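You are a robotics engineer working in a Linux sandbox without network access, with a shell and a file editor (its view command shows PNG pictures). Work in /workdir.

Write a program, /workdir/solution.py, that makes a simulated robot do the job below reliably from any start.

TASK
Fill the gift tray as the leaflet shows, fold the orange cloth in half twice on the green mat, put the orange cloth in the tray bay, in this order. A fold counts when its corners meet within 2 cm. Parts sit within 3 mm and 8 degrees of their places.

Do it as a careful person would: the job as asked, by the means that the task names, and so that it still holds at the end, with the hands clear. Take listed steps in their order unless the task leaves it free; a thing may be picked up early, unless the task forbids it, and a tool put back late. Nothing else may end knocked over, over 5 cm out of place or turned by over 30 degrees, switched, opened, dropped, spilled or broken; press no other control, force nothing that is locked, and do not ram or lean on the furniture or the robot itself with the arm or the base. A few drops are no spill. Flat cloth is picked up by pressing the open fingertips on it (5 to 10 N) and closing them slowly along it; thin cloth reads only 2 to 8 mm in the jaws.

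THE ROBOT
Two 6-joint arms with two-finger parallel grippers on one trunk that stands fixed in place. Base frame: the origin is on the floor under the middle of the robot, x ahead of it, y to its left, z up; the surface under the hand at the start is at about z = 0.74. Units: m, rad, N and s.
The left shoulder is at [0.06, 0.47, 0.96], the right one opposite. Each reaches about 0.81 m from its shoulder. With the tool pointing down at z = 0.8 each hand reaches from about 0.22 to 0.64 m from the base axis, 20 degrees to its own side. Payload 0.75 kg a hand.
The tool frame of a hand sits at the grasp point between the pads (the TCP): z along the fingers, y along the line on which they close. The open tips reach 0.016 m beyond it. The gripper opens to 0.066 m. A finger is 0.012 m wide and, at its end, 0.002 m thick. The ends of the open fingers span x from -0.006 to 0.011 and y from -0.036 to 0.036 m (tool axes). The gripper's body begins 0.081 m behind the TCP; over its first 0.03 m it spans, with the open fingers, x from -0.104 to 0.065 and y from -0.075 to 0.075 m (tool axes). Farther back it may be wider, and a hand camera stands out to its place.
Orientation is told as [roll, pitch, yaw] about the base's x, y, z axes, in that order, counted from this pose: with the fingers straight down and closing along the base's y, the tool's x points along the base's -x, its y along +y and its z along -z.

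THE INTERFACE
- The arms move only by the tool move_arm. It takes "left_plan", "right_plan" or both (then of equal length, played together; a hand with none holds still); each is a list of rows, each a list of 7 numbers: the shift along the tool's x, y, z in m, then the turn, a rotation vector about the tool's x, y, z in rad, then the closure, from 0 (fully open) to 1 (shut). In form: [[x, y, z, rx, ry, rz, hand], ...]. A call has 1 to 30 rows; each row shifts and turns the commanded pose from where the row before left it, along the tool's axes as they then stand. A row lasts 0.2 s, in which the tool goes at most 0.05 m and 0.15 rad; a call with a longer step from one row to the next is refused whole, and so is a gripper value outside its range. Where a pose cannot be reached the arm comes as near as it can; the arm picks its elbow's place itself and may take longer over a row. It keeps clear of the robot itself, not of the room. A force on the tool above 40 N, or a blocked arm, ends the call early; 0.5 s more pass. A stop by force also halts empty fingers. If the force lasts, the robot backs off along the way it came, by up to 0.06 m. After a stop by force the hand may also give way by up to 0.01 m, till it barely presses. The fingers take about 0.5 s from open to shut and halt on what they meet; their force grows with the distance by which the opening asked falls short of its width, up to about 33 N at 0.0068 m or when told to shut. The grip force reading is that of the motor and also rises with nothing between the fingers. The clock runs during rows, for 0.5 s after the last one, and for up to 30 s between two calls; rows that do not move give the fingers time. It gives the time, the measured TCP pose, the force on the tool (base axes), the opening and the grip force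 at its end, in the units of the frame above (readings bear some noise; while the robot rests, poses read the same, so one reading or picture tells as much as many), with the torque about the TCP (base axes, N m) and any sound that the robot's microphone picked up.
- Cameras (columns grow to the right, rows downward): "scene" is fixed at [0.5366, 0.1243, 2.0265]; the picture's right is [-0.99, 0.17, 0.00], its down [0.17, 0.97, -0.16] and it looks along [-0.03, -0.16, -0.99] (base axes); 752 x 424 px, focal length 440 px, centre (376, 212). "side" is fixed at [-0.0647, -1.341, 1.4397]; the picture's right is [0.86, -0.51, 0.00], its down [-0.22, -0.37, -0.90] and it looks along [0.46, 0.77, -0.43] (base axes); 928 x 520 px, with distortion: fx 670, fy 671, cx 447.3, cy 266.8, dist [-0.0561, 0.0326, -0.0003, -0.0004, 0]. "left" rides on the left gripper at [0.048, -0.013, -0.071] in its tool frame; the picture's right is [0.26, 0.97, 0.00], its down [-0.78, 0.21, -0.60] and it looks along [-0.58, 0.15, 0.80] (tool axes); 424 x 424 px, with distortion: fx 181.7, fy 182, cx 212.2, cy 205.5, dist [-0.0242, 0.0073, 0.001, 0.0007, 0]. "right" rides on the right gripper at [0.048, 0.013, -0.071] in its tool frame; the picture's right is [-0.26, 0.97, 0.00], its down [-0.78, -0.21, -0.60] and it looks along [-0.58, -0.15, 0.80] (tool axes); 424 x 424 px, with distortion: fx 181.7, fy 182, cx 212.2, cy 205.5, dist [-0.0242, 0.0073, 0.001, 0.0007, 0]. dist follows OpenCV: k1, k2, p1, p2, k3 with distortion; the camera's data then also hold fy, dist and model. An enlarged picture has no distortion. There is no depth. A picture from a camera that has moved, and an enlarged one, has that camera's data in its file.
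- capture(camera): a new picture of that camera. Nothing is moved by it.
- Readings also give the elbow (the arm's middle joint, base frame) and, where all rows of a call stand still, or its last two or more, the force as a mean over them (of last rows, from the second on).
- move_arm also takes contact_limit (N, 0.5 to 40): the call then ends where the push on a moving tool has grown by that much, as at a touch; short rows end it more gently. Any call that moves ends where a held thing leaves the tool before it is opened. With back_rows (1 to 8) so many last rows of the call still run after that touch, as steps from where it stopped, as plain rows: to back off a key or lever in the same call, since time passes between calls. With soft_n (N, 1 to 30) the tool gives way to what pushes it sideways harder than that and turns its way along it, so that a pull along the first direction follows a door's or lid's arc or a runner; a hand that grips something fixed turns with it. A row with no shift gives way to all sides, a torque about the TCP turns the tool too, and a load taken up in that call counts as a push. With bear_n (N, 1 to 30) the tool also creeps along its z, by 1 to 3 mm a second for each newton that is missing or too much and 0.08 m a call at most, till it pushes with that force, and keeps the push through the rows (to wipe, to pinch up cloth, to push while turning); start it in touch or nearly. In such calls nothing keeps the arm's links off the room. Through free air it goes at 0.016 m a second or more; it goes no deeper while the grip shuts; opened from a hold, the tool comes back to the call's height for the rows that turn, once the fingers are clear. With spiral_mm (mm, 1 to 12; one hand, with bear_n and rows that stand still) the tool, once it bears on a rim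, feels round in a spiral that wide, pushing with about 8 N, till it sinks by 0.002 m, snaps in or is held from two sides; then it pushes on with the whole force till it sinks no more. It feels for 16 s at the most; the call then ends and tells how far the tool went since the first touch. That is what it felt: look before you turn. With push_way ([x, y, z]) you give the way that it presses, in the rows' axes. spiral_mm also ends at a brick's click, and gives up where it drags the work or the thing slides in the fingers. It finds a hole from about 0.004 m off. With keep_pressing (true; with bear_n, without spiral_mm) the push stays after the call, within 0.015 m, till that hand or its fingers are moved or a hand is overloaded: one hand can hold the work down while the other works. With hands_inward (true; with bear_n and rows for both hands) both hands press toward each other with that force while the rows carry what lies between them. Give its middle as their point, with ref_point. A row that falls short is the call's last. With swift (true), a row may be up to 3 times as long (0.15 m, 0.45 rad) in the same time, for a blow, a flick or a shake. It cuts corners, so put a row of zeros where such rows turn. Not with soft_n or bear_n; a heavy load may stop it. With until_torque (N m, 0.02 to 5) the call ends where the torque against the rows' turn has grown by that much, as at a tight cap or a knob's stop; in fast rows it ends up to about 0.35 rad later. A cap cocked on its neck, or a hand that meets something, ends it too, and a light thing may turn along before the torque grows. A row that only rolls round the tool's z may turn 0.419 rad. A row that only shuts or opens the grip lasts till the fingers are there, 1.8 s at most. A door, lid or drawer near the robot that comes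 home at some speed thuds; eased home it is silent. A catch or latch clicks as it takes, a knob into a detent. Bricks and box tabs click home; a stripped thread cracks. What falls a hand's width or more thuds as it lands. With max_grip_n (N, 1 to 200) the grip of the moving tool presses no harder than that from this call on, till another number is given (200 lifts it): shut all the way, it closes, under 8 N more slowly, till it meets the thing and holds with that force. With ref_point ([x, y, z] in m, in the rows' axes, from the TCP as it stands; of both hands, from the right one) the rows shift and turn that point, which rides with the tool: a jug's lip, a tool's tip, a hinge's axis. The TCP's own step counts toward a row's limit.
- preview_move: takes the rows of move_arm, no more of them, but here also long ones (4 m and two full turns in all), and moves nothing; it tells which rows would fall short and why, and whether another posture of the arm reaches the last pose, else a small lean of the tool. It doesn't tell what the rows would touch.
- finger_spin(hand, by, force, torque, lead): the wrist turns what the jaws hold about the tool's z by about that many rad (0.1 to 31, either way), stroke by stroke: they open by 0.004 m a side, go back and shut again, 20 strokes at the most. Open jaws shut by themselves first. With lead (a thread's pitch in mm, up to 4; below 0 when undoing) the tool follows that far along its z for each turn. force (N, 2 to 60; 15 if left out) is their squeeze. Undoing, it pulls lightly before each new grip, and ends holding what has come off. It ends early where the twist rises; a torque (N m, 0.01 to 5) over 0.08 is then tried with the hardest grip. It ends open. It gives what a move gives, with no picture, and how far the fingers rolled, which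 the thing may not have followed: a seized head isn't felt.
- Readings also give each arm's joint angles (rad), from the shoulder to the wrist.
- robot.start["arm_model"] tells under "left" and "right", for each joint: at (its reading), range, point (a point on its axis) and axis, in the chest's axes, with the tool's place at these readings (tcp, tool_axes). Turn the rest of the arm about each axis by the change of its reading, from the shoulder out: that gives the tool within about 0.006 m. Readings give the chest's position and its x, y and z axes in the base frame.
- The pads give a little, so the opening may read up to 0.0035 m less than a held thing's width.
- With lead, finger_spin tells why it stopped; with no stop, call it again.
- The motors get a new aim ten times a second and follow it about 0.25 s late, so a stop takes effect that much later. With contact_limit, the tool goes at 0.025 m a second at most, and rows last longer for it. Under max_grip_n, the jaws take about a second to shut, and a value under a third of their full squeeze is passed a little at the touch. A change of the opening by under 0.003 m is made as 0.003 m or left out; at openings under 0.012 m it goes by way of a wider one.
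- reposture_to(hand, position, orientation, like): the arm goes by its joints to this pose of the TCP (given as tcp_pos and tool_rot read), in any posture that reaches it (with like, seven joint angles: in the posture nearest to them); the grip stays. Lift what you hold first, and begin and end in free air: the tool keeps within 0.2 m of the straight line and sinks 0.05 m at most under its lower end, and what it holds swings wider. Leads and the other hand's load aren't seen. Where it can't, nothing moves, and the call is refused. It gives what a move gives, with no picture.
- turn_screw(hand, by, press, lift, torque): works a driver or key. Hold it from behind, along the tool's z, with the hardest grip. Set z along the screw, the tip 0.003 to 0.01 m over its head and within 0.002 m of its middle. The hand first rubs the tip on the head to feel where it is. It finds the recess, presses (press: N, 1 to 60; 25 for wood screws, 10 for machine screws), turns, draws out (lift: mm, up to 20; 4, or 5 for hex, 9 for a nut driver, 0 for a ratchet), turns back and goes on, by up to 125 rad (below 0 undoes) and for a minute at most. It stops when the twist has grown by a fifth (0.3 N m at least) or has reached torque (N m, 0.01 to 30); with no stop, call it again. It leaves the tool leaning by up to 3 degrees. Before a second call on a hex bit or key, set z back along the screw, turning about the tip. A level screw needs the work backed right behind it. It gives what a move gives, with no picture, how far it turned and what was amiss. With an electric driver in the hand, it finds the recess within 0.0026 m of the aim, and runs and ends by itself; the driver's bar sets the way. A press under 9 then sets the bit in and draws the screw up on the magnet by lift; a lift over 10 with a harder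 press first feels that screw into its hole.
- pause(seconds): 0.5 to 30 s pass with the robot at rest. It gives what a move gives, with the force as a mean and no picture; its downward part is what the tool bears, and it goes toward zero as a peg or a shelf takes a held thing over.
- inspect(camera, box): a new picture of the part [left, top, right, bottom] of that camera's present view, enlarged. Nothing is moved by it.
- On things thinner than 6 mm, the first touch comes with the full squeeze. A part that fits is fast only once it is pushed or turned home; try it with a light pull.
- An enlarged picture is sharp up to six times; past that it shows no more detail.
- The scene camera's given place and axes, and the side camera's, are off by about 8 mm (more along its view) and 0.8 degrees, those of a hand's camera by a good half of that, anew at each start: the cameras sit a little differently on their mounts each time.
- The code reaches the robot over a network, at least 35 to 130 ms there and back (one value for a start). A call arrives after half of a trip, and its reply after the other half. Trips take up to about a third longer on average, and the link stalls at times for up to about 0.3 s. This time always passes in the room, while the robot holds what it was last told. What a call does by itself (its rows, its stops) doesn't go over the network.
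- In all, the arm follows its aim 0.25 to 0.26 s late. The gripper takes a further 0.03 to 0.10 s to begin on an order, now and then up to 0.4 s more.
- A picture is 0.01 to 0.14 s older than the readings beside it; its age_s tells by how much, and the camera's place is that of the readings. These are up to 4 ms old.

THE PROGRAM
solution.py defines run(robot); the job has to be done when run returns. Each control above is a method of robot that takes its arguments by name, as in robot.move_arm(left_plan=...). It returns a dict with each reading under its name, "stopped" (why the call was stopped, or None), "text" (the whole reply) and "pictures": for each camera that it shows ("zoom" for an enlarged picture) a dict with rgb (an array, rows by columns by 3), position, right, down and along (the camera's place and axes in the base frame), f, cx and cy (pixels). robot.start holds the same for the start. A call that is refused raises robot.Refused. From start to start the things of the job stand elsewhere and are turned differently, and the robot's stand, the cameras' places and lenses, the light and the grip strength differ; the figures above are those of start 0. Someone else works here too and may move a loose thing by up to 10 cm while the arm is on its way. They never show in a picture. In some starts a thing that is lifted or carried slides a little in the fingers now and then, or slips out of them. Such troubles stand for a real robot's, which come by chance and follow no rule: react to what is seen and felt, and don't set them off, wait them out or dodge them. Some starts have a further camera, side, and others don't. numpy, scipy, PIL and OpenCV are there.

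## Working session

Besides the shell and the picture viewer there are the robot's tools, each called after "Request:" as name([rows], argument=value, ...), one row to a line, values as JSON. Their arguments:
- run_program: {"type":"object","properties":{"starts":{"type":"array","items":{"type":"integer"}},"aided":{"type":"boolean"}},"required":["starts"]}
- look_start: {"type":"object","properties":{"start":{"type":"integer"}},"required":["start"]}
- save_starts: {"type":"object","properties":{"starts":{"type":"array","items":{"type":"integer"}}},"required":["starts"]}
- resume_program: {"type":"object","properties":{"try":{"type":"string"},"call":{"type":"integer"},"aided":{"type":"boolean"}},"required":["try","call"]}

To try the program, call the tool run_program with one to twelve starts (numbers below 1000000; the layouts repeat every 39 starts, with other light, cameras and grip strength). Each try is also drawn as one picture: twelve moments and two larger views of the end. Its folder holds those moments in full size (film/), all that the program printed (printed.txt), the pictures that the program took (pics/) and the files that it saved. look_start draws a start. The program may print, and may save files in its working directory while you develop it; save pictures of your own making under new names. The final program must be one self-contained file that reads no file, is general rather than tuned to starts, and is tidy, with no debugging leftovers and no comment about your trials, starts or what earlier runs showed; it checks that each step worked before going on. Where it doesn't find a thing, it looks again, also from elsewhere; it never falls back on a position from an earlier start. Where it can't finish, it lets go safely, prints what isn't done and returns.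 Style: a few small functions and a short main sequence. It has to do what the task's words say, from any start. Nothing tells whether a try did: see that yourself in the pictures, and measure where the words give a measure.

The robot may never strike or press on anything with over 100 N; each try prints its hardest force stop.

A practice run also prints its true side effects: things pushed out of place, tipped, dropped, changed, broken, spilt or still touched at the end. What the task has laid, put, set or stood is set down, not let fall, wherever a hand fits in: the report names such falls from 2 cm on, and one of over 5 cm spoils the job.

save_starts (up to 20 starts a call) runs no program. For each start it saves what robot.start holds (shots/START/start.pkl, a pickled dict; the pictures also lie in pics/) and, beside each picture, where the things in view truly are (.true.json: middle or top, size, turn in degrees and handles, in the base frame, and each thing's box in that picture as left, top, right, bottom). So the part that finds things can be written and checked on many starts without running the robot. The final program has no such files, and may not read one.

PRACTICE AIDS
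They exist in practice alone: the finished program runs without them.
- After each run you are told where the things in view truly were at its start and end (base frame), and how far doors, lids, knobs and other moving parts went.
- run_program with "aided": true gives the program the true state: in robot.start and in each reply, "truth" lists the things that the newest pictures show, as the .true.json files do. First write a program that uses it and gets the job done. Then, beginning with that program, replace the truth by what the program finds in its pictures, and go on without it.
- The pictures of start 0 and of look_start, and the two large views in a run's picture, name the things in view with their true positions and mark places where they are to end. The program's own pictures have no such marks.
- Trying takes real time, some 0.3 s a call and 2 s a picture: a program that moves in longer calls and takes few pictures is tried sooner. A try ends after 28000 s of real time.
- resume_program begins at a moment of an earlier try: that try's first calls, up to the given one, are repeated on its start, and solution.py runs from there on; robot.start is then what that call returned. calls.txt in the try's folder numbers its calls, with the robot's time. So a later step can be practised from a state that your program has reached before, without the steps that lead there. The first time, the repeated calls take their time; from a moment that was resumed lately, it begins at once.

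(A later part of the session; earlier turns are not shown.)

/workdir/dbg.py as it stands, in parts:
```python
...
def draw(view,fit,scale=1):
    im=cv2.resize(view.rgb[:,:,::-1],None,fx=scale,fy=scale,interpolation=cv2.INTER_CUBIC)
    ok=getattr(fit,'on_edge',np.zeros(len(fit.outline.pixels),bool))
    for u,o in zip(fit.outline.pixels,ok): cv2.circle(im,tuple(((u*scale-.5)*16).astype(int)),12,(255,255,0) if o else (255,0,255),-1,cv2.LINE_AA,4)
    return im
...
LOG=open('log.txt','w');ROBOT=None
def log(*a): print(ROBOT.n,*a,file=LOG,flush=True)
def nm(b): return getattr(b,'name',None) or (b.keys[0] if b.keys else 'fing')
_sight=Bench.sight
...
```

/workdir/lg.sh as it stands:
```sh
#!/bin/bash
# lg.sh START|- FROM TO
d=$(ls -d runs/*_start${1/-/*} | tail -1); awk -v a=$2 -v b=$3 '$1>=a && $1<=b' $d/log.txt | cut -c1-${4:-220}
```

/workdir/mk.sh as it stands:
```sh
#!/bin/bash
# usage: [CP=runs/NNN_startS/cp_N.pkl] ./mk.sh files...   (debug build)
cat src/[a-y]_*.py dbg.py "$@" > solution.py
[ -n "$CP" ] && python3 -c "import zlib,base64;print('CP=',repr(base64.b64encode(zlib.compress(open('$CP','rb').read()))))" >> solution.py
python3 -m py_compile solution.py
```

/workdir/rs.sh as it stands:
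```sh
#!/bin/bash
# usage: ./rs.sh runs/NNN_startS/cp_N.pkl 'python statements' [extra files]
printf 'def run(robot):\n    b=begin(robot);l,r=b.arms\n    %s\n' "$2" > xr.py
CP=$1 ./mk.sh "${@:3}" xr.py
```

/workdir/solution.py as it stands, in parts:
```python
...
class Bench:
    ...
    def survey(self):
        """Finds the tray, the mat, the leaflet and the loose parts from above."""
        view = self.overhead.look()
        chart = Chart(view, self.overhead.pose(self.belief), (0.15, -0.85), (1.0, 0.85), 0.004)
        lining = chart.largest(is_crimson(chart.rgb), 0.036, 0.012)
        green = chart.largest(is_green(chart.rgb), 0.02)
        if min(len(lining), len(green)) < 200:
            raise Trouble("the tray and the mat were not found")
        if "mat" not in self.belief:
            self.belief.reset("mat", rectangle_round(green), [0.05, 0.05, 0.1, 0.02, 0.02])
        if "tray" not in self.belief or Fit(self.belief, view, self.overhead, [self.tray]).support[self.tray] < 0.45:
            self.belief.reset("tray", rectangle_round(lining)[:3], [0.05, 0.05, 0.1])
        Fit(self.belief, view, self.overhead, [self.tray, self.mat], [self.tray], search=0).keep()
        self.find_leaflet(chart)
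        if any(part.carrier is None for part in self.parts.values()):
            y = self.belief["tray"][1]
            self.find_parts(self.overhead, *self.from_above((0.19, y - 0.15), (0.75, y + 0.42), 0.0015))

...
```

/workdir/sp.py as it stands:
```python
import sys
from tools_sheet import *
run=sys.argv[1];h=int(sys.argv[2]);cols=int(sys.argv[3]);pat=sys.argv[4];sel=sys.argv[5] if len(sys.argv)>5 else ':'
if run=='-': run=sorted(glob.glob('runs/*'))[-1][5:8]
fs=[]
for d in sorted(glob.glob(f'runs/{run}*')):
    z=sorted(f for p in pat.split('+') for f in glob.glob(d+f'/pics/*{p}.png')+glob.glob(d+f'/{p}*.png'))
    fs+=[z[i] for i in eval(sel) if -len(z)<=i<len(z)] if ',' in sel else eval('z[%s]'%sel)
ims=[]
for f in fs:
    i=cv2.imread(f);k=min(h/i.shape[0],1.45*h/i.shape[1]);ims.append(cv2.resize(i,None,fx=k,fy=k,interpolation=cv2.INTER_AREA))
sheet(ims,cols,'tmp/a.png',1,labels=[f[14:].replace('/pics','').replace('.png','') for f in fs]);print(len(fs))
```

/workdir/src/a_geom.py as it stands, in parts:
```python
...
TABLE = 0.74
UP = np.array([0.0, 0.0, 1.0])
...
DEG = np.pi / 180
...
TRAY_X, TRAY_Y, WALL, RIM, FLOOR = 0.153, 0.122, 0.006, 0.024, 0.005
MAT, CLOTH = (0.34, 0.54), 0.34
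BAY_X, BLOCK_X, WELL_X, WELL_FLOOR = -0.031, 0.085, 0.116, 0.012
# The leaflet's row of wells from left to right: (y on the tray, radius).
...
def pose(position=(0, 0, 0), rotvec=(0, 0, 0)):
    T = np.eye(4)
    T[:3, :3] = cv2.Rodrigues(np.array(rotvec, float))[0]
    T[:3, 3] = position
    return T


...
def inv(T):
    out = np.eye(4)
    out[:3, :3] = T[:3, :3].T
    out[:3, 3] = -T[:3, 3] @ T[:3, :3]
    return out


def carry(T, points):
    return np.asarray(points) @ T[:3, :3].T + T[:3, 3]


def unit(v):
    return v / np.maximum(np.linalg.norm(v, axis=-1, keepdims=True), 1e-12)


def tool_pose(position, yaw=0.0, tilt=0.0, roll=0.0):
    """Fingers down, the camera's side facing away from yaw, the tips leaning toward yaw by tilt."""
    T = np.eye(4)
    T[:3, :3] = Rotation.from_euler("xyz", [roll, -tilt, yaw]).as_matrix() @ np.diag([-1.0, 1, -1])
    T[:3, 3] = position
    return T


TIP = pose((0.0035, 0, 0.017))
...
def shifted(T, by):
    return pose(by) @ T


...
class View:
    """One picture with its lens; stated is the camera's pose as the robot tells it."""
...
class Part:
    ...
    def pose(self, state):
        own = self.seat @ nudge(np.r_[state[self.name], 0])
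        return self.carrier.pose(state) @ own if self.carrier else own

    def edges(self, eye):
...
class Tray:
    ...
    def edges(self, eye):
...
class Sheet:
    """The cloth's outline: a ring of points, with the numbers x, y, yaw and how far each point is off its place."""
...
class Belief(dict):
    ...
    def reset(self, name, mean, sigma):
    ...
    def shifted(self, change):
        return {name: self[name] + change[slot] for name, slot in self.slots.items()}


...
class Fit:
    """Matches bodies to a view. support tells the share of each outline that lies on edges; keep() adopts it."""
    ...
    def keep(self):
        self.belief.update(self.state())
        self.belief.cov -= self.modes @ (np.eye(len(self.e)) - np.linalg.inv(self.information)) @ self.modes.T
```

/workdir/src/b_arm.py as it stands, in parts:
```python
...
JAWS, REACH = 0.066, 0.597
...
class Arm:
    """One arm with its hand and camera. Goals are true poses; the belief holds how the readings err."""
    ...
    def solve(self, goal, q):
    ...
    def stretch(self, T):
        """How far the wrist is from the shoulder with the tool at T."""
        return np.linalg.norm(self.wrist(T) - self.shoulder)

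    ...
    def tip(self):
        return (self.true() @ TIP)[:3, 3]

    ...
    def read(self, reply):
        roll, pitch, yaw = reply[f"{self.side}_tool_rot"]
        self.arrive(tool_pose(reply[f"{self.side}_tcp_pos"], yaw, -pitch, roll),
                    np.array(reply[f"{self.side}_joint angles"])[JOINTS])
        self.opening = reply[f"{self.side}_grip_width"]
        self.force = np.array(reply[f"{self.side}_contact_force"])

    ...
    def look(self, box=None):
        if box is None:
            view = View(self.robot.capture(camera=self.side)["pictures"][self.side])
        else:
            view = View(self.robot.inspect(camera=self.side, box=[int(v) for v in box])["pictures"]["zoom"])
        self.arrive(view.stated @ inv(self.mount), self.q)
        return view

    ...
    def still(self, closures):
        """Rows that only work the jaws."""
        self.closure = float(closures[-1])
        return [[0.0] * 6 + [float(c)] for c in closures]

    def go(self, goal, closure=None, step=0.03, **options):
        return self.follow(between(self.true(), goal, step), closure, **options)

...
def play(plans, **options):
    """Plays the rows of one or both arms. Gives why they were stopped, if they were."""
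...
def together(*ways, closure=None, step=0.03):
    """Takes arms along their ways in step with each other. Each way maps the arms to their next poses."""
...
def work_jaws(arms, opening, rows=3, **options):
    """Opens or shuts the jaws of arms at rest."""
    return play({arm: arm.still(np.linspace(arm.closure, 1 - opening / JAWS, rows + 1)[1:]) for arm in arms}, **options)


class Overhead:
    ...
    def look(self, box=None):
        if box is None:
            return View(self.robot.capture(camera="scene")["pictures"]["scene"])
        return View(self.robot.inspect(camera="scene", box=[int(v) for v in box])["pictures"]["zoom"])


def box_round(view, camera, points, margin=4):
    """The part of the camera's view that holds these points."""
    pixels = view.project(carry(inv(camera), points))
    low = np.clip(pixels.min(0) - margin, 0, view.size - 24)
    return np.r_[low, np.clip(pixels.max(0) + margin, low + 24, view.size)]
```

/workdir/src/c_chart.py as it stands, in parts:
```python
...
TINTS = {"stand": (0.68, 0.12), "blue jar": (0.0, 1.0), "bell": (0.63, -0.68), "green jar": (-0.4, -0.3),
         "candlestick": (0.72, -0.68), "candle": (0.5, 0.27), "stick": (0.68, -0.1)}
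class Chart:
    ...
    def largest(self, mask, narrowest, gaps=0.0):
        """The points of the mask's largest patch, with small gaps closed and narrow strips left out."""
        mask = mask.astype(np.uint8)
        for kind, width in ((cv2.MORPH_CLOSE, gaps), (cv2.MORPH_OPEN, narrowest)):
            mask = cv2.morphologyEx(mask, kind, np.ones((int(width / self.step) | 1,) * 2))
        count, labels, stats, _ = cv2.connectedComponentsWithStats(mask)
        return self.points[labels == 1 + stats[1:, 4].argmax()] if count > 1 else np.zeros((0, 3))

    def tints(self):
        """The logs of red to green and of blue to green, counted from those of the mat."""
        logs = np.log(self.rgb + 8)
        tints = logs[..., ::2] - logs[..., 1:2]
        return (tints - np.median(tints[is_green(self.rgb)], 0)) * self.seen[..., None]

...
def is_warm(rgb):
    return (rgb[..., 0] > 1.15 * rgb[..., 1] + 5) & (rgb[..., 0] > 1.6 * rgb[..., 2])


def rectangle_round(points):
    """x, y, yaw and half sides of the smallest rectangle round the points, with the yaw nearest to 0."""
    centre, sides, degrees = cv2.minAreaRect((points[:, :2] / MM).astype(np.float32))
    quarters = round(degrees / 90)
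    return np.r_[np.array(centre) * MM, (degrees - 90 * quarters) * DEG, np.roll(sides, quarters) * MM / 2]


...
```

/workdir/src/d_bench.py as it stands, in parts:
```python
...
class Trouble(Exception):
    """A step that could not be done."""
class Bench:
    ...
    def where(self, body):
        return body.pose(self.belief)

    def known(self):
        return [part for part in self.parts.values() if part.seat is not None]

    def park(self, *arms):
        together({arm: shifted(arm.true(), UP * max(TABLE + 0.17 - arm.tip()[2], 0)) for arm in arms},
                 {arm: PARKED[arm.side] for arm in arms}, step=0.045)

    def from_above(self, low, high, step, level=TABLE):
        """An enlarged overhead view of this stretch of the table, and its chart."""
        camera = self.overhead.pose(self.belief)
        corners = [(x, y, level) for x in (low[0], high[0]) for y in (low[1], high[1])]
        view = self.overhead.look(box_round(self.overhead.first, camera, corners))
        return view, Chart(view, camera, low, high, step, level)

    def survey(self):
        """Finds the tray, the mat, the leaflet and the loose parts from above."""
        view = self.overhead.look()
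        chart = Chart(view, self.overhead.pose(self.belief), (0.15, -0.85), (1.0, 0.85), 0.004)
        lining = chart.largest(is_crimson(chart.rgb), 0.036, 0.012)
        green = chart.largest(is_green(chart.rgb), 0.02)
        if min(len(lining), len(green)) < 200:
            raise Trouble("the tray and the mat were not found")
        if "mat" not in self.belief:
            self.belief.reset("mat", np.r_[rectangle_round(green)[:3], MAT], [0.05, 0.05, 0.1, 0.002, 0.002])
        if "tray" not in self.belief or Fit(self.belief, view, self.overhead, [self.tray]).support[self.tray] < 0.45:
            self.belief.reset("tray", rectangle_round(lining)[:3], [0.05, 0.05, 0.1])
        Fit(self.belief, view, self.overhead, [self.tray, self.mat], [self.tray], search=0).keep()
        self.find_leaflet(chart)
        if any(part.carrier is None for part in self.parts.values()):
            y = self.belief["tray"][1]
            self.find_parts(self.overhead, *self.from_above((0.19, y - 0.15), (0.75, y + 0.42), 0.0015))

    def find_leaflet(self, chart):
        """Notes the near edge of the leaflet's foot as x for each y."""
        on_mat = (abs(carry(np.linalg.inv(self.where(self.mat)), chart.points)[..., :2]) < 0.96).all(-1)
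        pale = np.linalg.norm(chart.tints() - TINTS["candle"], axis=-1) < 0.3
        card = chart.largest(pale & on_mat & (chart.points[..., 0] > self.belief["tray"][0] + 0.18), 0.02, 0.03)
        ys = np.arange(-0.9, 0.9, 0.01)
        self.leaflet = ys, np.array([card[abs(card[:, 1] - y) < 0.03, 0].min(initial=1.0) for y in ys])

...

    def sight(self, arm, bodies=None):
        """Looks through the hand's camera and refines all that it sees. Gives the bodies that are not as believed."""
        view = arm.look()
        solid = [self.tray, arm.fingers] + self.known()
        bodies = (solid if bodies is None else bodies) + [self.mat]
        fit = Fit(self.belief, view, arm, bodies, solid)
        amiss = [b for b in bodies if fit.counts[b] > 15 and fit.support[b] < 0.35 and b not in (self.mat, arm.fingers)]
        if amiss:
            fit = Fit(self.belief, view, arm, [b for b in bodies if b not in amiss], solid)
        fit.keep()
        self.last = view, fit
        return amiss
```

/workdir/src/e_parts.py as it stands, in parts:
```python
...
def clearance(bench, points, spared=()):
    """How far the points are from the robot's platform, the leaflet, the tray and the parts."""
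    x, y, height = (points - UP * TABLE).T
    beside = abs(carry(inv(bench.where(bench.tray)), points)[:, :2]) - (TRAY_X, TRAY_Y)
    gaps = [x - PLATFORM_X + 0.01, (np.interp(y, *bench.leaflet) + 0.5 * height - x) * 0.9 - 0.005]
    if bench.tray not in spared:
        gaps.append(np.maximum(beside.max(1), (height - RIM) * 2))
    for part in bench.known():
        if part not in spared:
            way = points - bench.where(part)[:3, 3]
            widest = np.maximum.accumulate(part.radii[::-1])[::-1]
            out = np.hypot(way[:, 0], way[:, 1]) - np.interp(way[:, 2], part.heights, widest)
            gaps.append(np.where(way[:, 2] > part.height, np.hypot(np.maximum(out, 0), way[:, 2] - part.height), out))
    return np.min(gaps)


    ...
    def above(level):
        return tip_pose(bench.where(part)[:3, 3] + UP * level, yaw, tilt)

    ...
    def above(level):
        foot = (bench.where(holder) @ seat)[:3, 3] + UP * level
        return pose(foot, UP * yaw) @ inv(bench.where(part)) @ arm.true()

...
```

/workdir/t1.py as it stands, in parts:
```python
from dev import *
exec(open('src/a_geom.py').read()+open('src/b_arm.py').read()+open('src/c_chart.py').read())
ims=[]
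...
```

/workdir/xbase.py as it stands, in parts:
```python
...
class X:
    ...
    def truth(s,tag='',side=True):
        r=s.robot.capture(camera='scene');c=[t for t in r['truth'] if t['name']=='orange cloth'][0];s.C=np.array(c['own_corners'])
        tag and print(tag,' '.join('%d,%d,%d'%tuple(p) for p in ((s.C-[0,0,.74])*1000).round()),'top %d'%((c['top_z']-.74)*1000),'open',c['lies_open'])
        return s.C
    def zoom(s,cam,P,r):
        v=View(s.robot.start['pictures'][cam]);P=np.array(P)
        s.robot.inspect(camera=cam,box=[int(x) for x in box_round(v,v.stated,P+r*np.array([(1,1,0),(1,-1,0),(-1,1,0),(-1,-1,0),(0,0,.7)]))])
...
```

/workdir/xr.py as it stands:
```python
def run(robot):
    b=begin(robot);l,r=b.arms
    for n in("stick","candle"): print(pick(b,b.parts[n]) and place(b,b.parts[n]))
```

```bash
cd /workdir && python3 - <<'E'
def sub(f,a,b):
    s=open(f).read();assert a in s,(f,a);open(f,'w').write(s.replace(a,b))
sub('src/d_bench.py','''[0.05, 0.05, 0.1, 0.002, 0.002])''','''[0.05, 0.05, 0.1, 0.02, 0.02])''')
sub('src/d_bench.py','''self.belief.reset("mat", np.r_[rectangle_round(green)[:3], MAT],''','''self.belief.reset("mat", rectangle_round(green),''')
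sub('src/a_geom.py','''MAT, CLOTH = (0.34, 0.54), 0.34
''','''CLOTH = 0.34
''')
sub('src/d_bench.py','''        on_mat = (abs(carry(np.linalg.inv(self.where(self.mat)), chart.points)[..., :2]) < 0.96).all(-1)
        pale = np.linalg.norm(chart.tints() - TINTS["candle"], axis=-1) < 0.3
        card = chart.largest(pale & on_mat & (''','''        pale = (np.linalg.norm(chart.tints() - TINTS["candle"], axis=-1) < 0.3) & self.on_mat(chart.points, 0.015)
        card = chart.largest(pale & (''')
sub('src/d_bench.py','''    def park(self''','''    def on_mat(self, points, margin):
        x, y, yaw, *half = self.belief["mat"]
        return (abs(carry(inv(pose((x, y, 0), UP * yaw)), points)[..., :2]) < np.array(half) - margin).all(-1)

    def beyond_tray(self, points):
        """How far the points lie outside the tray, seen from straight above."""
        return (abs(carry(inv(self.where(self.tray)), points)[..., :2]) - (TRAY_X, TRAY_Y)).max(-1)

    def park(self''')
sub('src/e_parts.py','''    beside = abs(carry(inv(bench.where(bench.tray)), points)[:, :2]) - (TRAY_X, TRAY_Y)
''','')
sub('src/e_parts.py','beside.max(1)','bench.beyond_tray(points)')
sub('src/d_bench.py','''    def sight(self, arm, bodies=None):
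        """Looks through the hand's camera and refines all that it sees. Gives the bodies that are not as believed."""
        view = arm.look()
        solid = [self.tray, arm.fingers] + self.known()
        bodies = (solid if bodies is None else bodies) + [self.mat]
''','''    def sight(self, arm, hems=()):
        """Looks through the hand's camera and refines all that it sees. Gives the bodies that are not as believed."""
        view = arm.look()
        solid = [self.tray, arm.fingers] + self.known()
        bodies = [*solid, *hems, self.mat]
''')
sub('dbg.py',"def nm(b): return","def nm(b): return 'h%d'%b.index if hasattr(b,'index') else")
open('dbg.py','a').write('''
def corners(tag='',fresh=True):
    if fresh: ROBOT.truth.update({t['name']:t for t in ROBOT._r.capture(camera='scene').get('truth',[])});ROBOT.n+=1
    return np.array(ROBOT.truth['orange cloth']['own_corners'])-UP*TABLE if 'orange cloth' in ROBOT.truth else np.zeros((4,3))
def mm(v): return '(%s)'%','.join('%d'%x for x in np.round(np.asarray(v)*1e3))
def pairs(b,tag):
    C=corners();log('*',tag,'right',mm((C[1]+C[2])/2),mm(C[1]-C[2]),'left',mm((C[0]+C[3])/2),mm(C[0]-C[3]),'w',[a.opening for a in b.arms]);return C
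def four(b,tag):
    C=corners();log('*',tag,'C3',mm(C[3]),*[mm(C[i]-C[3]) for i in(0,1,2)],'max %d'%(1e3*max(np.linalg.norm(p-q) for p in C for q in C)),'w',[a.opening for a in b.arms]);return C
def side(P,r):
    if 'side' in ROBOT.start['pictures']:
        global SIDE
        if 'SIDE' not in globals(): SIDE=View(ROBOT.capture(camera='side')['pictures']['side'])
        ROBOT.inspect(camera='side',box=[int(x) for x in box_round(SIDE,SIDE.stated,np.array(P)+r*np.array([(1,1,0),(1,-1,0),(-1,1,0),(-1,-1,0),(0,0,.7)]))])
def stars():
    LOG.flush();print(''.join(l[:150].rstrip()+'\\n' for l in open('log.txt') if 'STOP' in l or 'again' in l or '*' in l or 'WRIST' in l),end='')
_rows=Arm.rows
def rows_checked(a,path,closures):
    q=a.q;low=9;far=0
    for T in path: q=a.solve(T,q);low=min(low,q[4]);far=max(far,a.stretch(T))
    if low<15*DEG or abs(q[[3,5]]).max()>165*DEG or far>REACH: log('WRIST',a.side,round(low/DEG),round(far,3),np.round(q/DEG))
    return _rows(a,path,closures)
Arm.rows=rows_checked
''')
E
cat > src/f_cloth.py <<'E'


# ---------------------------------------------------------------- seeing the cloth

# Corners and edge middles, from the near left corner round by the right: the edge middles are odd.
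RING = np.array([(-1, 1), (-1, 0), (-1, -1), (0, -1), (1, -1), (1, 0), (1, 1), (0, 1)])


def cloth_from_above(bench, low=(0.15, -0.25), high=(0.8, 0.55)):
    """An overhead view, and the points where it shows the cloth on the mat."""
    view, chart = bench.from_above(low, high, 0.002)
    free = bench.on_mat(chart.points, 0.005) & (bench.beyond_tray(chart.points) > 0.015)
    points = chart.largest(is_warm(chart.rgb) & free, 0.03, 0.01)
    if len(points) < 2000:
        raise Trouble("the cloth was not found on the mat")
    return view, points


def trace(bench, view, sheet, search=1.0):
    fit = Fit(bench.belief, view, bench.overhead, [*sheet.hems, bench.tray, bench.mat], [bench.tray], search)
    fit.keep()
    bench.last = view, fit


def find_cloth(bench):
    view, points = cloth_from_above(bench)
    x, y, yaw, *half = rectangle_round(points)
    sheet = Sheet(bench.belief, (x, y, yaw), RING * half, [0.004, 0.004, 0.02], 0.006)
    trace(bench, view, sheet)
    return sheet


def frame(sheet, belief):
    """The middle of the sheet's corners, its yaw, and its axes ahead and to the left."""
    corners = sheet.points(belief)[::len(sheet.hems) // 4]
    ahead = unit(corners[2:].sum(0) - corners[:2].sum(0))
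    return corners.mean(0), np.arctan2(ahead[1], ahead[0]), ahead, np.cross(UP, ahead)


# ---------------------------------------------------------------- handling the cloth

def leaning(point, yaw=0.0, ahead=0.0, left=0.0):
    """The tool's pose with the fingertips at point, turned by yaw, then pointing ahead and to the left by degrees."""
    lean = pose(point, (left * DEG, 0, 0)) @ pose(rotvec=(0, -ahead * DEG, 0))
    return lean @ tool_pose((0, 0, 0), yaw * DEG) @ inv(TIP)


def reaching(arm, point, yaw, heading=None):
    """The most upright pose in which the fingertips reach the point, leaning along heading or from the shoulder."""
    heading = np.arctan2(*(point - arm.shoulder)[1::-1]) if heading is None else heading
    for tilt in np.arange(50) * DEG:
        T = pose(point, tilt * np.array([np.sin(heading), -np.cos(heading), 0])) @ tool_pose((0, 0, 0), yaw) @ inv(TIP)
        if arm.stretch(T) < 0.58:
            break
    return T


def raised(goals, height):
    return {arm: shifted(goal, UP * height) for arm, goal in goals.items()}


def has_cloth(*arms):
    return all(0.0007 < arm.opening < 0.009 for arm in arms)


def hover(bench, goals, sheet, opening):
    """Brings the hands over the poses that goals() gives and looks at the sheet from there."""
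    together(raised(goals(), 0.09), closure=1 - opening / JAWS, step=0.04)
    for arm in goals():
        bench.sight(arm, sheet.hems)


def press_and_close(goals, opening, force, rows):
    together(raised(goals, 0.012), step=0.015)
    together(raised(goals, 0.002), step=0.004)
    play({arm: arm.still([arm.closure] * 3) for arm in goals}, bear_n=force)
    work_jaws(goals, opening, rows, bear_n=force)


def crease(bench):
    """Gathers a crease across the middle of the cloth, so that both hands can take it by its ends."""
    arm, sheet = bench.left, find_cloth(bench)

    def middle():
        centre, yaw, _, left = frame(sheet, bench.belief)
        return {arm: reaching(arm, centre + 0.02 * left, yaw - 90 * DEG, yaw - 90 * DEG)}

    arm.go(tool_pose(frame(sheet, bench.belief)[0] + (-0.1, 0.17, 0.2), -30 * DEG), step=0.045)
    bench.sight(arm, sheet.hems)
    hover(bench, middle, sheet, 0.05)
    log('* flat', *[mm(d[:2]) for d in sheet.points(bench.belief)[::2] - corners()])
    press_and_close(middle(), 0.008, 4, 6)
    together(raised(middle(), 0.012), step=0.005)
    work_jaws([arm], 0.03, 2)
    bench.park(arm)


def take_by_crease(bench):
    """Pinches the middles of the left and right edges. Gives how much cloth lies between the hands."""
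    sheet = find_cloth(bench)
    cv2.imwrite('fit%03d.jpg' % ROBOT.n, draw(*bench.last))

    def ends():
        points, (_, yaw, ahead, left) = sheet.points(bench.belief), frame(sheet, bench.belief)
        goals = {}
        for arm, sign, i in ((bench.left, 1, 7), (bench.right, -1, 3)):
            between_corners = (points[i - 1] + points[(i + 1) % 8]) / 2
            point = points[i] + ahead * (ahead @ (between_corners - points[i])) - sign * 0.022 * left
            goals[arm] = reaching(arm, point, yaw - sign * 90 * DEG, yaw - sign * 90 * DEG)
        return goals

    hover(bench, ends, sheet, 0.042)
    log('* creased', *[mm(d[:2]) for d in sheet.points(bench.belief)[::2] - corners()])
    press_and_close(ends(), 0, 2, 8)
    if max(arm.opening for arm in bench.arms) > 0.006:
        work_jaws(bench.arms, 0, 4, bear_n=2)
    points, left = sheet.points(bench.belief), frame(sheet, bench.belief)[3]
    return CLOTH - (points[7] - bench.left.tip()) @ left - (bench.right.tip() - points[3]) @ left


def lay_down(bench, span, x, y):
    """Lifts the cloth by its crease and lays it down doubled, with the crease at x on its far side."""
    way = bench.left.tip() - bench.right.tip()
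    start, yaw = (bench.left.tip() + bench.right.tip()) / 2, np.arctan2(-way[0], way[1])

    def hands(centre, height, yaw=0.0):
        half = (span / 2 - 0.003) * np.array([-np.sin(yaw), np.cos(yaw), 0])
        return {arm: reaching(arm, np.r_[centre[:2], TABLE + height] + sign * half, yaw - sign * 90 * DEG)
                for arm, sign in zip(bench.arms, (1, -1))}

    back = np.array([x - 0.19, y, 0])
    together(hands(start, 0.06, yaw), hands((start + back) / 2, 0.19, yaw), hands(back, 0.19), step=0.02)
    together(*[hands(back + (ahead, 0, 0), height) for ahead, height in
               ((0, 0.158), (0.05, 0.125), (0.115, 0.07), (0.17, 0.02), (0.19, 0.006))], step=0.012)
    end = bench.right.tip()
    work_jaws(bench.arms, 0.02, 2)
    bench.park(*bench.arms)
    return end
E
./rs.sh runs/072_start16/cp_169.pkl 'crease(b);s=take_by_crease(b);pairs(b,"pinched %.3f"%s);cp(b);b.end=lay_down(b,s,.445,.145);pairs(b,"laid");cloth_from_above(b,(.22,-.1),(.55,.4));side((.38,.14,.75),.17);cp(b,"fold1");stars()'; grep -c . runs/072_start16/calls.txt; tail -2 runs/072_start16/calls.txt | cut -c1-200
```

```text
170
169 226.7 s move_arm
170 226.8 s inspect
```

Request:
resume_program(try="072_start16", call=169, aided=true)

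```text
start 16: the program ran to its end; ended at 284 s after 29 calls; force stops 0; side effects: none; picture: runs/073_start16/film.png
truly, at the start (base frame, m): incense stand middle [0.435, 0.005, 0.757], turned 19.0 degrees; blue powder jar middle [0.38, -0.052, 0.765], turned -39.0 degrees; brass bell middle [0.481, -0.104, 0.779], turned -53.0 degrees; green powder jar middle [0.547, -0.015, 0.765], turned -46.0 degrees; brass candlestick middle [0.306, -0.022, 0.763], turned -83.0 degrees; white candle middle [0.238, -0.02, 0.765], turned 129.0 degrees; stubby incense stick middle [0.274, -0.094, 0.758], turned -152.0 degrees; orange cloth middle [0.434, 0.256, 0.742], its own corners [[0.285, 0.439, 0.74], [0.245, 0.112, 0.74], [0.583, 0.071, 0.74], [0.622, 0.399, 0.74]], 100% lying open; green mat top [0.547, 0.02, 0.74], turned -90.0 degrees; tray bay top [0.365, -0.285, 0.745], turned -90.0 degrees; red-lined gift tray middle [0.396, -0.285, 0.752], turned -90.0 degrees
truly, at the end (base frame, m): incense stand middle [0.513, -0.191, 0.769], turned 34.0 degrees; blue powder jar middle [0.512, -0.231, 0.777], turned -39.0 degrees; brass bell middle [0.513, -0.282, 0.791], turned -53.0 degrees; green powder jar middle [0.511, -0.331, 0.777], turned -2.0 degrees; brass candlestick middle [0.512, -0.378, 0.775], turned -83.0 degrees; white candle middle [0.512, -0.377, 0.807], turned -141.0 degrees; stubby incense stick middle [0.513, -0.191, 0.792], turned -151.0 degrees; orange cloth middle [0.381, 0.144, 0.747], its own corners [[0.29, 0.307, 0.741], [0.311, -0.024, 0.74], [0.357, -0.031, 0.756], [0.298, 0.302, 0.74]], 45% lying open; green mat top [0.547, 0.02, 0.74], turned -90.0 degrees; tray bay top [0.365, -0.285, 0.745], turned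 -90.0 degrees; gold parcel middle [0.337, -0.675, 0.757], turned -85.0 degrees; wick packet middle [0.447, -0.675, 0.755], turned -93.0 degrees; teal box lid flap middle [0.412, -0.783, 0.741], turned to 0.0 degrees (shut 90.0, open 0.0); teal box left lid wing middle [0.275, -0.896, 0.741], turned to 0.0 degrees (shut 90.0, open 0.0); teal box lid middle [0.412, -0.9, 0.741], turned to 0.0 degrees (shut 90.0, open 0.0)
truly, parts that move: teal box lid flap turns from 90 (shut) to 0 (open) degrees: 0 at the start, 0 to 0 on the way, 0 at the end; teal box left lid wing turns from 90 (shut) to 0 (open) degrees: 0 at the start, 0 to 0 on the way, 0 at the end; teal box lid turns from 90 (shut) to 0 (open) degrees: 0 at the start, 0 to 0 on the way, 0 at the end
175 * flat (0,-1) (2,-2) (2,-2) (2,-1)
187 * creased (4,0) (2,-5) (3,-2) (3,-1)
192 * pinched 0.288 right (421,94,0) (-286,29,0) left (450,432,0) (-285,29,0) w [0.0016, 0.0016]
195 WRIST right 66 0.604 [-40. -23. 121.  -0.  82. -40.]
197 * laid right (334,-28,8) (-46,7,-16) left (294,304,1) (-8,5,1) w [0.0202, 0.0196]
```

```bash
cd /workdir && ./lg.sh 16 170 200 200; python3 - <<'E'
from tools_sheet import *
d='runs/073_start16/';fs=sorted(glob.glob(d+'fit*.jpg'))[-3:]+sorted(glob.glob(d+'pics/*zoom.png'))[-2:]
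ims=[cv2.resize(i,None,fx=400/i.shape[0],fy=400/i.shape[0],interpolation=cv2.INTER_AREA) for i in map(cv2.imread,fs)]
sheet(ims,3,'tmp/a.png',1,labels=[f[-12:] for f in fs])
E
cat tools_sheet.py
```

```text
172 sight l fing1.0(158) h01.0(46) h11.0(38) h21.0(13) h41.0(20) h50.9(26) h61.0(23) h71.0(44) mat0.9(132) d [-3.5 -3.8 -1.4] [ 0.9 -1.1  1.9] tip [334.8 419.1 921.9] 
174 sight l tray0.6(189) fing1.0(153) stand0.7(18) blue ja0.7(15) green j0.9(14) bell0.9(31) candles1.0(3) candle0.5(13) stick0.6(16) h00.6(32) h11.0(15) h21.0(13) h31.0(32) h41.0(9) h50.6(42) mat0.3(
175 * flat (0,-1) (2,-2) (2,-2) (2,-1)
185 sight l tray0.7(134) fing1.0(150) stand0.4(19) blue ja0.8(16) green j0.9(11) bell0.7(31) candles1.0(4) candle0.5(11) stick0.5(15) h01.0(37) h21.0(10) h31.0(31) h41.0(2) h51.0(25) h61.0(66) h70.9(6
186 sight r fing1.0(161) h01.0(5) h11.0(55) h21.0(36) h31.0(66) h40.9(52) h50.8(4) h61.0(20) h70.5(11) mat1.0(59) d [-0.1  0.3 -0.5] [0.1 0.3 0.1] tip [414.7 118.4 829. ] 
187 * creased (4,0) (2,-5) (3,-2) (3,-1)
192 * pinched 0.288 right (421,94,0) (-286,29,0) left (450,432,0) (-285,29,0) w [0.0016, 0.0016]
192 checkpoint 
195 WRIST right 66 0.604 [-40. -23. 121.  -0.  82. -40.]
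197 * laid right (334,-28,8) (-46,7,-16) left (294,304,1) (-8,5,1) w [0.0202, 0.0196]
198 checkpoint fold1
import sys,cv2,numpy as np,glob
def sheet(files,cols,out,scale=1.0,crop=None,labels=None):
    ims=[]
    for i,f in enumerate(files):
        im=cv2.imread(f) if isinstance(f,str) else f
        if crop: im=im[crop[1]:crop[3],crop[0]:crop[2]]
        im=cv2.resize(im,None,fx=scale,fy=scale,interpolation=cv2.INTER_AREA if scale<1 else cv2.INTER_CUBIC)
        lab=labels[i] if labels else (f[-28:] if isinstance(f,str) else str(i))
        cv2.putText(im,str(lab),(3,14),0,0.45,(0,0,0),3);cv2.putText(im,str(lab),(3,14),0,0.45,(0,255,255),1)
        ims.append(im)
    h=max(i.shape[0] for i in ims);w=max(i.shape[1] for i in ims)
    rows=(len(ims)+cols-1)//cols
    S=np.zeros((rows*h,cols*w,3),np.uint8)
    for k,i in enumerate(ims): S[k//cols*h:k//cols*h+i.shape[0],k%cols*w:k%cols*w+i.shape[1]]=i
    cv2.imwrite(out,S)
if __name__=='__main__':
    out,cols,scale=sys.argv[1],int(sys.argv[2]),float(sys.argv[3])
    sheet(sys.argv[4:],cols,out,scale)
```

View /workdir/tmp/a.png

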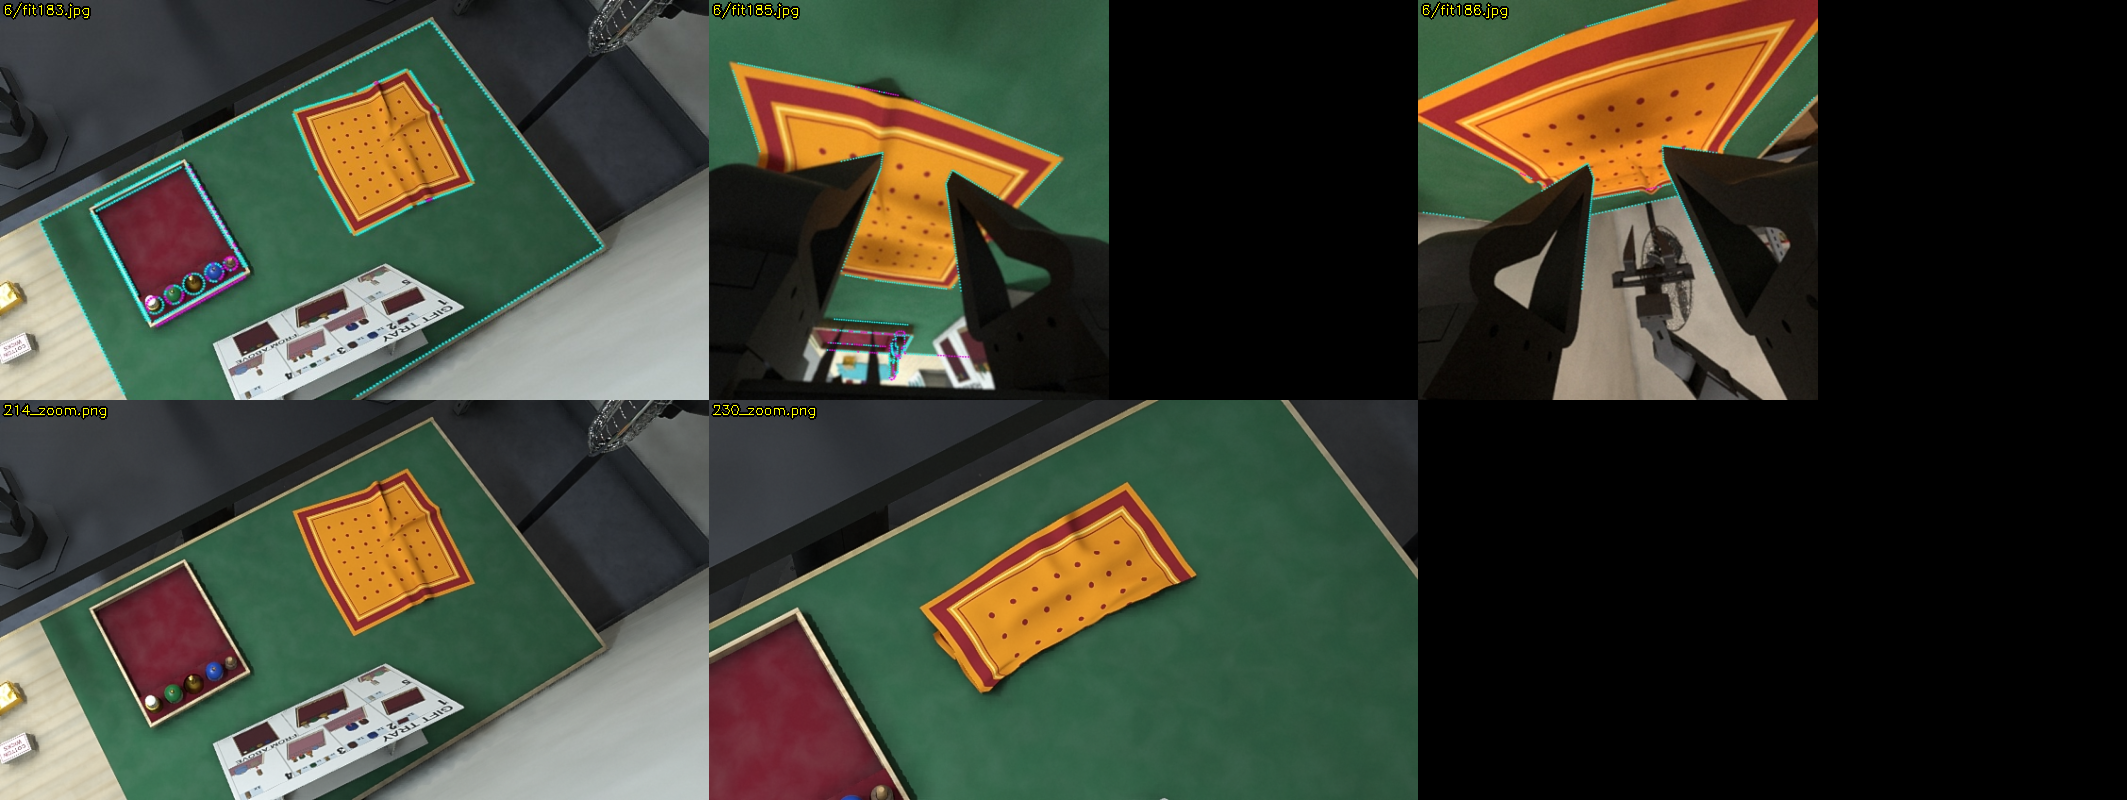

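```bash
cd /workdir && cat > y4.py <<'E'
def hands2(b,span,centre,height,yaw=0.,slack=.003):
    half=(span/2-slack)*np.array([-np.sin(yaw),np.cos(yaw),0])
    return {arm:reaching(arm,np.r_[centre[:2],TABLE+height]+s*half,yaw-s*90*DEG) for arm,s in zip(b.arms,(1,-1))}
def rel(b,tag):
    C=corners();x=(b.left.tip()[0]+b.right.tip()[0])/2;log('*',tag,'h',mm([b.left.tip()[2]-TABLE,b.right.tip()[2]-TABLE]),'R top',mm(C[1]-(x,b.right.tip()[1],0)),'bot',mm(C[2]-(x,b.right.tip()[1],0)),'L top',mm(C[0]-(x,b.left.tip()[1],0)),'bot',mm(C[3]-(x,b.left.tip()[1],0)))
def hoist(b,span,y=.145,x0=.255):
    way=b.left.tip()-b.right.tip();start,yaw=(b.left.tip()+b.right.tip())/2,np.arctan2(-way[0],way[1]);back=np.array([x0,y,0])
    together(hands2(b,span,start,.06,yaw),hands2(b,span,(start+back)/2,.19,yaw),hands2(b,span,back,.19),step=.02)
def trace_lay(b,span,ways,y=.145,x0=.255):
    for s,h in ways: together(hands2(b,span,(x0+s,y),h),step=.012);rel(b,str((s,h)))
E
./rs.sh runs/073_start16/cp_192.pkl 'hoist(b,.288);rel(b,"hung");l.look();r.look();trace_lay(b,.288,[(0,.158),(.025,.141),(.05,.125)]);l.look();r.look();trace_lay(b,.288,[(.08,.1),(.115,.07),(.19,.006)]);stars()' y4.py
```

```text
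(no output)
```

Request:
resume_program(try="073_start16", call=192, aided=true)

```text
start 16: the program ran to its end; ended at 276 s after 18 calls; force stops 0; side effects: gift cloth is still touched; picture: runs/074_start16/film.png
truly, at the start (base frame, m): incense stand middle [0.435, 0.005, 0.757], turned 19.0 degrees; blue powder jar middle [0.38, -0.052, 0.765], turned -39.0 degrees; brass bell middle [0.481, -0.104, 0.779], turned -53.0 degrees; green powder jar middle [0.547, -0.015, 0.765], turned -46.0 degrees; brass candlestick middle [0.306, -0.022, 0.763], turned -83.0 degrees; white candle middle [0.238, -0.02, 0.765], turned 129.0 degrees; stubby incense stick middle [0.274, -0.094, 0.758], turned -152.0 degrees; orange cloth middle [0.434, 0.256, 0.742], its own corners [[0.285, 0.439, 0.74], [0.245, 0.112, 0.74], [0.583, 0.071, 0.74], [0.622, 0.399, 0.74]], 100% lying open; green mat top [0.547, 0.02, 0.74], turned -90.0 degrees; tray bay top [0.365, -0.285, 0.745], turned -90.0 degrees; red-lined gift tray middle [0.396, -0.285, 0.752], turned -90.0 degrees
truly, at the end (base frame, m): incense stand middle [0.513, -0.191, 0.769], turned 34.0 degrees; blue powder jar middle [0.512, -0.231, 0.777], turned -39.0 degrees; brass bell middle [0.513, -0.282, 0.791], turned -53.0 degrees; green powder jar middle [0.511, -0.331, 0.777], turned -2.0 degrees; brass candlestick middle [0.512, -0.378, 0.775], turned -83.0 degrees; white candle middle [0.512, -0.377, 0.807], turned -141.0 degrees; stubby incense stick middle [0.513, -0.191, 0.792], turned -151.0 degrees; orange cloth middle [0.381, 0.147, 0.747], its own corners [[0.293, 0.313, 0.74], [0.303, -0.019, 0.74], [0.356, -0.027, 0.749], [0.304, 0.303, 0.74]], 43% lying open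; green mat top [0.547, 0.02, 0.74], turned -90.0 degrees; tray bay top [0.365, -0.285, 0.745], turned -90.0 degrees; red-lined gift tray middle [0.396, -0.285, 0.752], turned -90.0 degrees; leaflet middle [0.756, -0.107, 0.873], turned -95.0 degrees
truly, parts that move: teal box lid flap turns from 90 (shut) to 0 (open) degrees: 0 at the start, 0 to 0 on the way, 0 at the end; teal box left lid wing turns from 90 (shut) to 0 (open) degrees: 0 at the start, 0 to 0 on the way, 0 at the end; teal box lid turns from 90 (shut) to 0 (open) degrees: 0 at the start, 0 to 0 on the way, 0 at the end
194 * hung h (187,176) R top (6,-21,40) bot (59,-24,60) L top (-21,25,39) bot (-14,19,44)
198 * (0, 0.158) h (157,162) R top (4,-32,26) bot (53,-33,41) L top (-19,24,9) bot (-7,17,14)
200 * (0.025, 0.141) h (141,142) R top (10,-29,6) bot (53,-31,22) L top (-31,25,0) bot (-9,19,0)
202 * (0.05, 0.125) h (125,125) R top (-20,-31,0) bot (54,-28,6) L top (-64,25,0) bot (-34,18,0)
206 * (0.08, 0.1) h (100,101) R top (-54,-32,0) bot (15,-34,0) L top (-93,22,0) bot (-66,13,0)
208 * (0.115, 0.07) h (70,70) R top (-91,-32,0) bot (-22,-34,3) L top (-124,20,0) bot (-99,12,0)
210 * (0.19, 0.006) h (7,10) R top (-141,-30,0) bot (-87,-38,11) L top (-151,25,0) bot (-140,15,0)
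```

```bash
cd /workdir; python3 sp.py - 380 4 left+right -4:
```

```text
4
```

View /workdir/tmp/a.png

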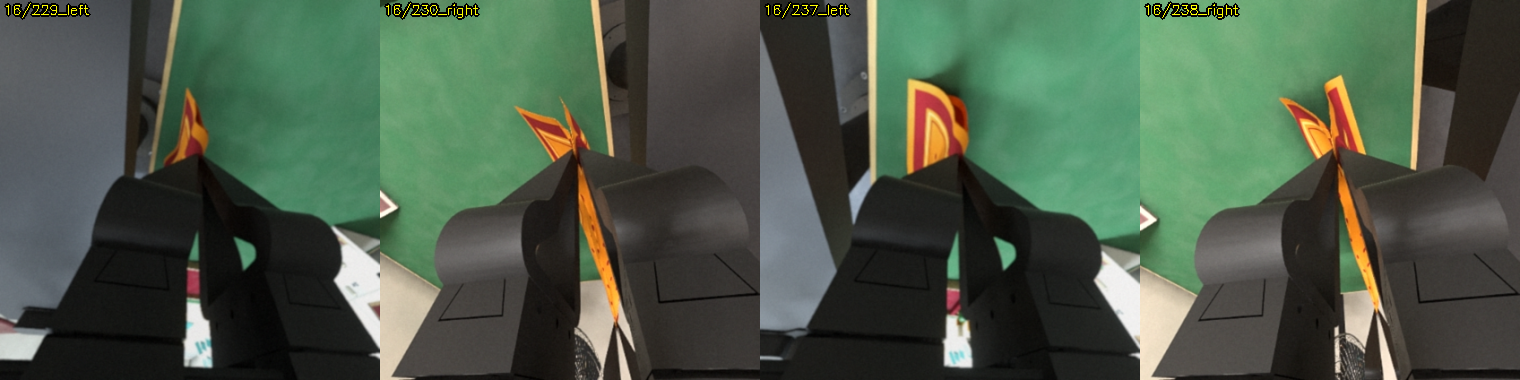

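```bash
cd /workdir && python3 - <<'E'
s=open('src/f_cloth.py').read();i=s.index('def reaching');j=s.index('def raised')
s=s[:i]+'''def reaching(arm, point, yaw, heading=None, ahead=0.0):
    """The pose nearest to this one in which the arm reaches point, by leaning along heading or from the shoulder."""
    heading = np.arctan2(*(point - arm.shoulder)[1::-1]) if heading is None else heading
    for tilt in np.arange(50) * DEG:
        T = pose(point, tilt * np.array([np.sin(heading), -np.cos(heading), 0])) @ leaning((0, 0, 0), yaw / DEG, ahead)
        if arm.stretch(T) < 0.58:
            break
    return T


'''+s[j:];open('src/f_cloth.py','w').write(s)
s=open('y4.py').read().replace('slack=.003)','slack=.003,ahead=0)').replace('yaw-s*90*DEG)','yaw-s*90*DEG,None,ahead)')
s+='''
def variant(b,span,name,ways,y=.145,x0=.24,slack=.003):
    x=b.left.tip()[0]
    together(hands2(b,span,(x-.02,y),.1,0,slack),hands2(b,span,(x-.1,y),.19,0,slack),hands2(b,span,(x0,y),.19,0,slack,ways[0][2]),step=.02);rel(b,name+' hung')
    together(*[hands2(b,span,(x0+s,y),h,0,slack,a) for s,h,a in ways],step=.012);rel(b,name+' LAID')
A=[(0,.135,-20),(.06,.12,-20),(.12,.09,-15),(.17,.04,-10),(.205,.006,0)]
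B=[(0,.158,-20),(.05,.125,-20),(.115,.07,-15),(.18,.02,-10),(.205,.006,0)]
def flat(w): return [(s,h,0) for s,h,a in w]
'''
open('y4.py','w').write(s)
E
./rs.sh runs/073_start16/cp_192.pkl 'hoist(b,.288);[variant(b,.288,*v) for v in (("A",A),("B",B),("A0",flat(A)),("B0",flat(B)))];variant(b,.288,"A taut",A,slack=-.003);stars()' y4.py
```

```text
(no output)
```

Request:
resume_program(try="073_start16", call=192, aided=true)

```text
start 16: the program ran to its end; ended at 319 s after 21 calls; force stops 0; side effects: gift cloth is still touched; picture: runs/075_start16/film.png
truly, at the start (base frame, m): incense stand middle [0.435, 0.005, 0.757], turned 19.0 degrees; blue powder jar middle [0.38, -0.052, 0.765], turned -39.0 degrees; brass bell middle [0.481, -0.104, 0.779], turned -53.0 degrees; green powder jar middle [0.547, -0.015, 0.765], turned -46.0 degrees; brass candlestick middle [0.306, -0.022, 0.763], turned -83.0 degrees; white candle middle [0.238, -0.02, 0.765], turned 129.0 degrees; stubby incense stick middle [0.274, -0.094, 0.758], turned -152.0 degrees; orange cloth middle [0.434, 0.256, 0.742], its own corners [[0.285, 0.439, 0.74], [0.245, 0.112, 0.74], [0.583, 0.071, 0.74], [0.622, 0.399, 0.74]], 100% lying open; green mat top [0.547, 0.02, 0.74], turned -90.0 degrees; tray bay top [0.365, -0.285, 0.745], turned -90.0 degrees; red-lined gift tray middle [0.396, -0.285, 0.752], turned -90.0 degrees
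truly, at the end (base frame, m): incense stand middle [0.513, -0.191, 0.769], turned 34.0 degrees; blue powder jar middle [0.512, -0.231, 0.777], turned -39.0 degrees; brass bell middle [0.513, -0.282, 0.791], turned -53.0 degrees; green powder jar middle [0.511, -0.331, 0.777], turned -2.0 degrees; brass candlestick middle [0.512, -0.378, 0.775], turned -83.0 degrees; white candle middle [0.512, -0.377, 0.807], turned -141.0 degrees; orange cloth middle [0.383, 0.144, 0.743], its own corners [[0.299, 0.303, 0.755], [0.31, -0.02, 0.74], [0.317, -0.025, 0.74], [0.3, 0.303, 0.74]], 41% lying open; green mat top [0.547, 0.02, 0.74], turned -90.0 degrees; tray bay top [0.365, -0.285, 0.745], turned -90.0 degrees; red-lined gift tray middle [0.396, -0.285, 0.752], turned -90.0 degrees; leaflet middle [0.756, -0.107, 0.873], turned -95.0 degrees
195 * A hung h (190,195) R top (-9,-28,61) bot (20,-35,65) L top (-14,20,46) bot (-13,17,47)
197 * A LAID h (4,10) R top (-139,-29,0) bot (-133,-33,0) L top (-149,25,14) bot (-144,24,0)
199 * B hung h (191,181) R top (-29,-23,50) bot (-8,-26,50) L top (-47,23,52) bot (-20,25,50)
201 * B LAID h (7,11) R top (-137,-29,3) bot (-134,-32,0) L top (-147,22,23) bot (-145,24,0)
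203 * A0 hung h (188,186) R top (-27,-26,54) bot (-8,-30,54) L top (-42,22,49) bot (-10,22,46)
205 * A0 LAID h (4,11) R top (-137,-27,0) bot (-132,-30,0) L top (-150,17,17) bot (-147,19,0)
207 * B0 hung h (191,187) R top (-29,-25,55) bot (-8,-30,55) L top (-36,24,50) bot (-9,24,49)
209 * B0 LAID h (4,10) R top (-136,-27,0) bot (-131,-31,0) L top (-148,16,25) bot (-148,19,0)
211 * A taut hung h (192,185) R top (-24,-16,52) bot (-1,-21,54) L top (-30,16,54) bot (-12,18,51)
213 * A taut LAID h (3,12) R top (-135,-21,0) bot (-128,-26,0) L top (-147,11,14) bot (-145,12,0)
```

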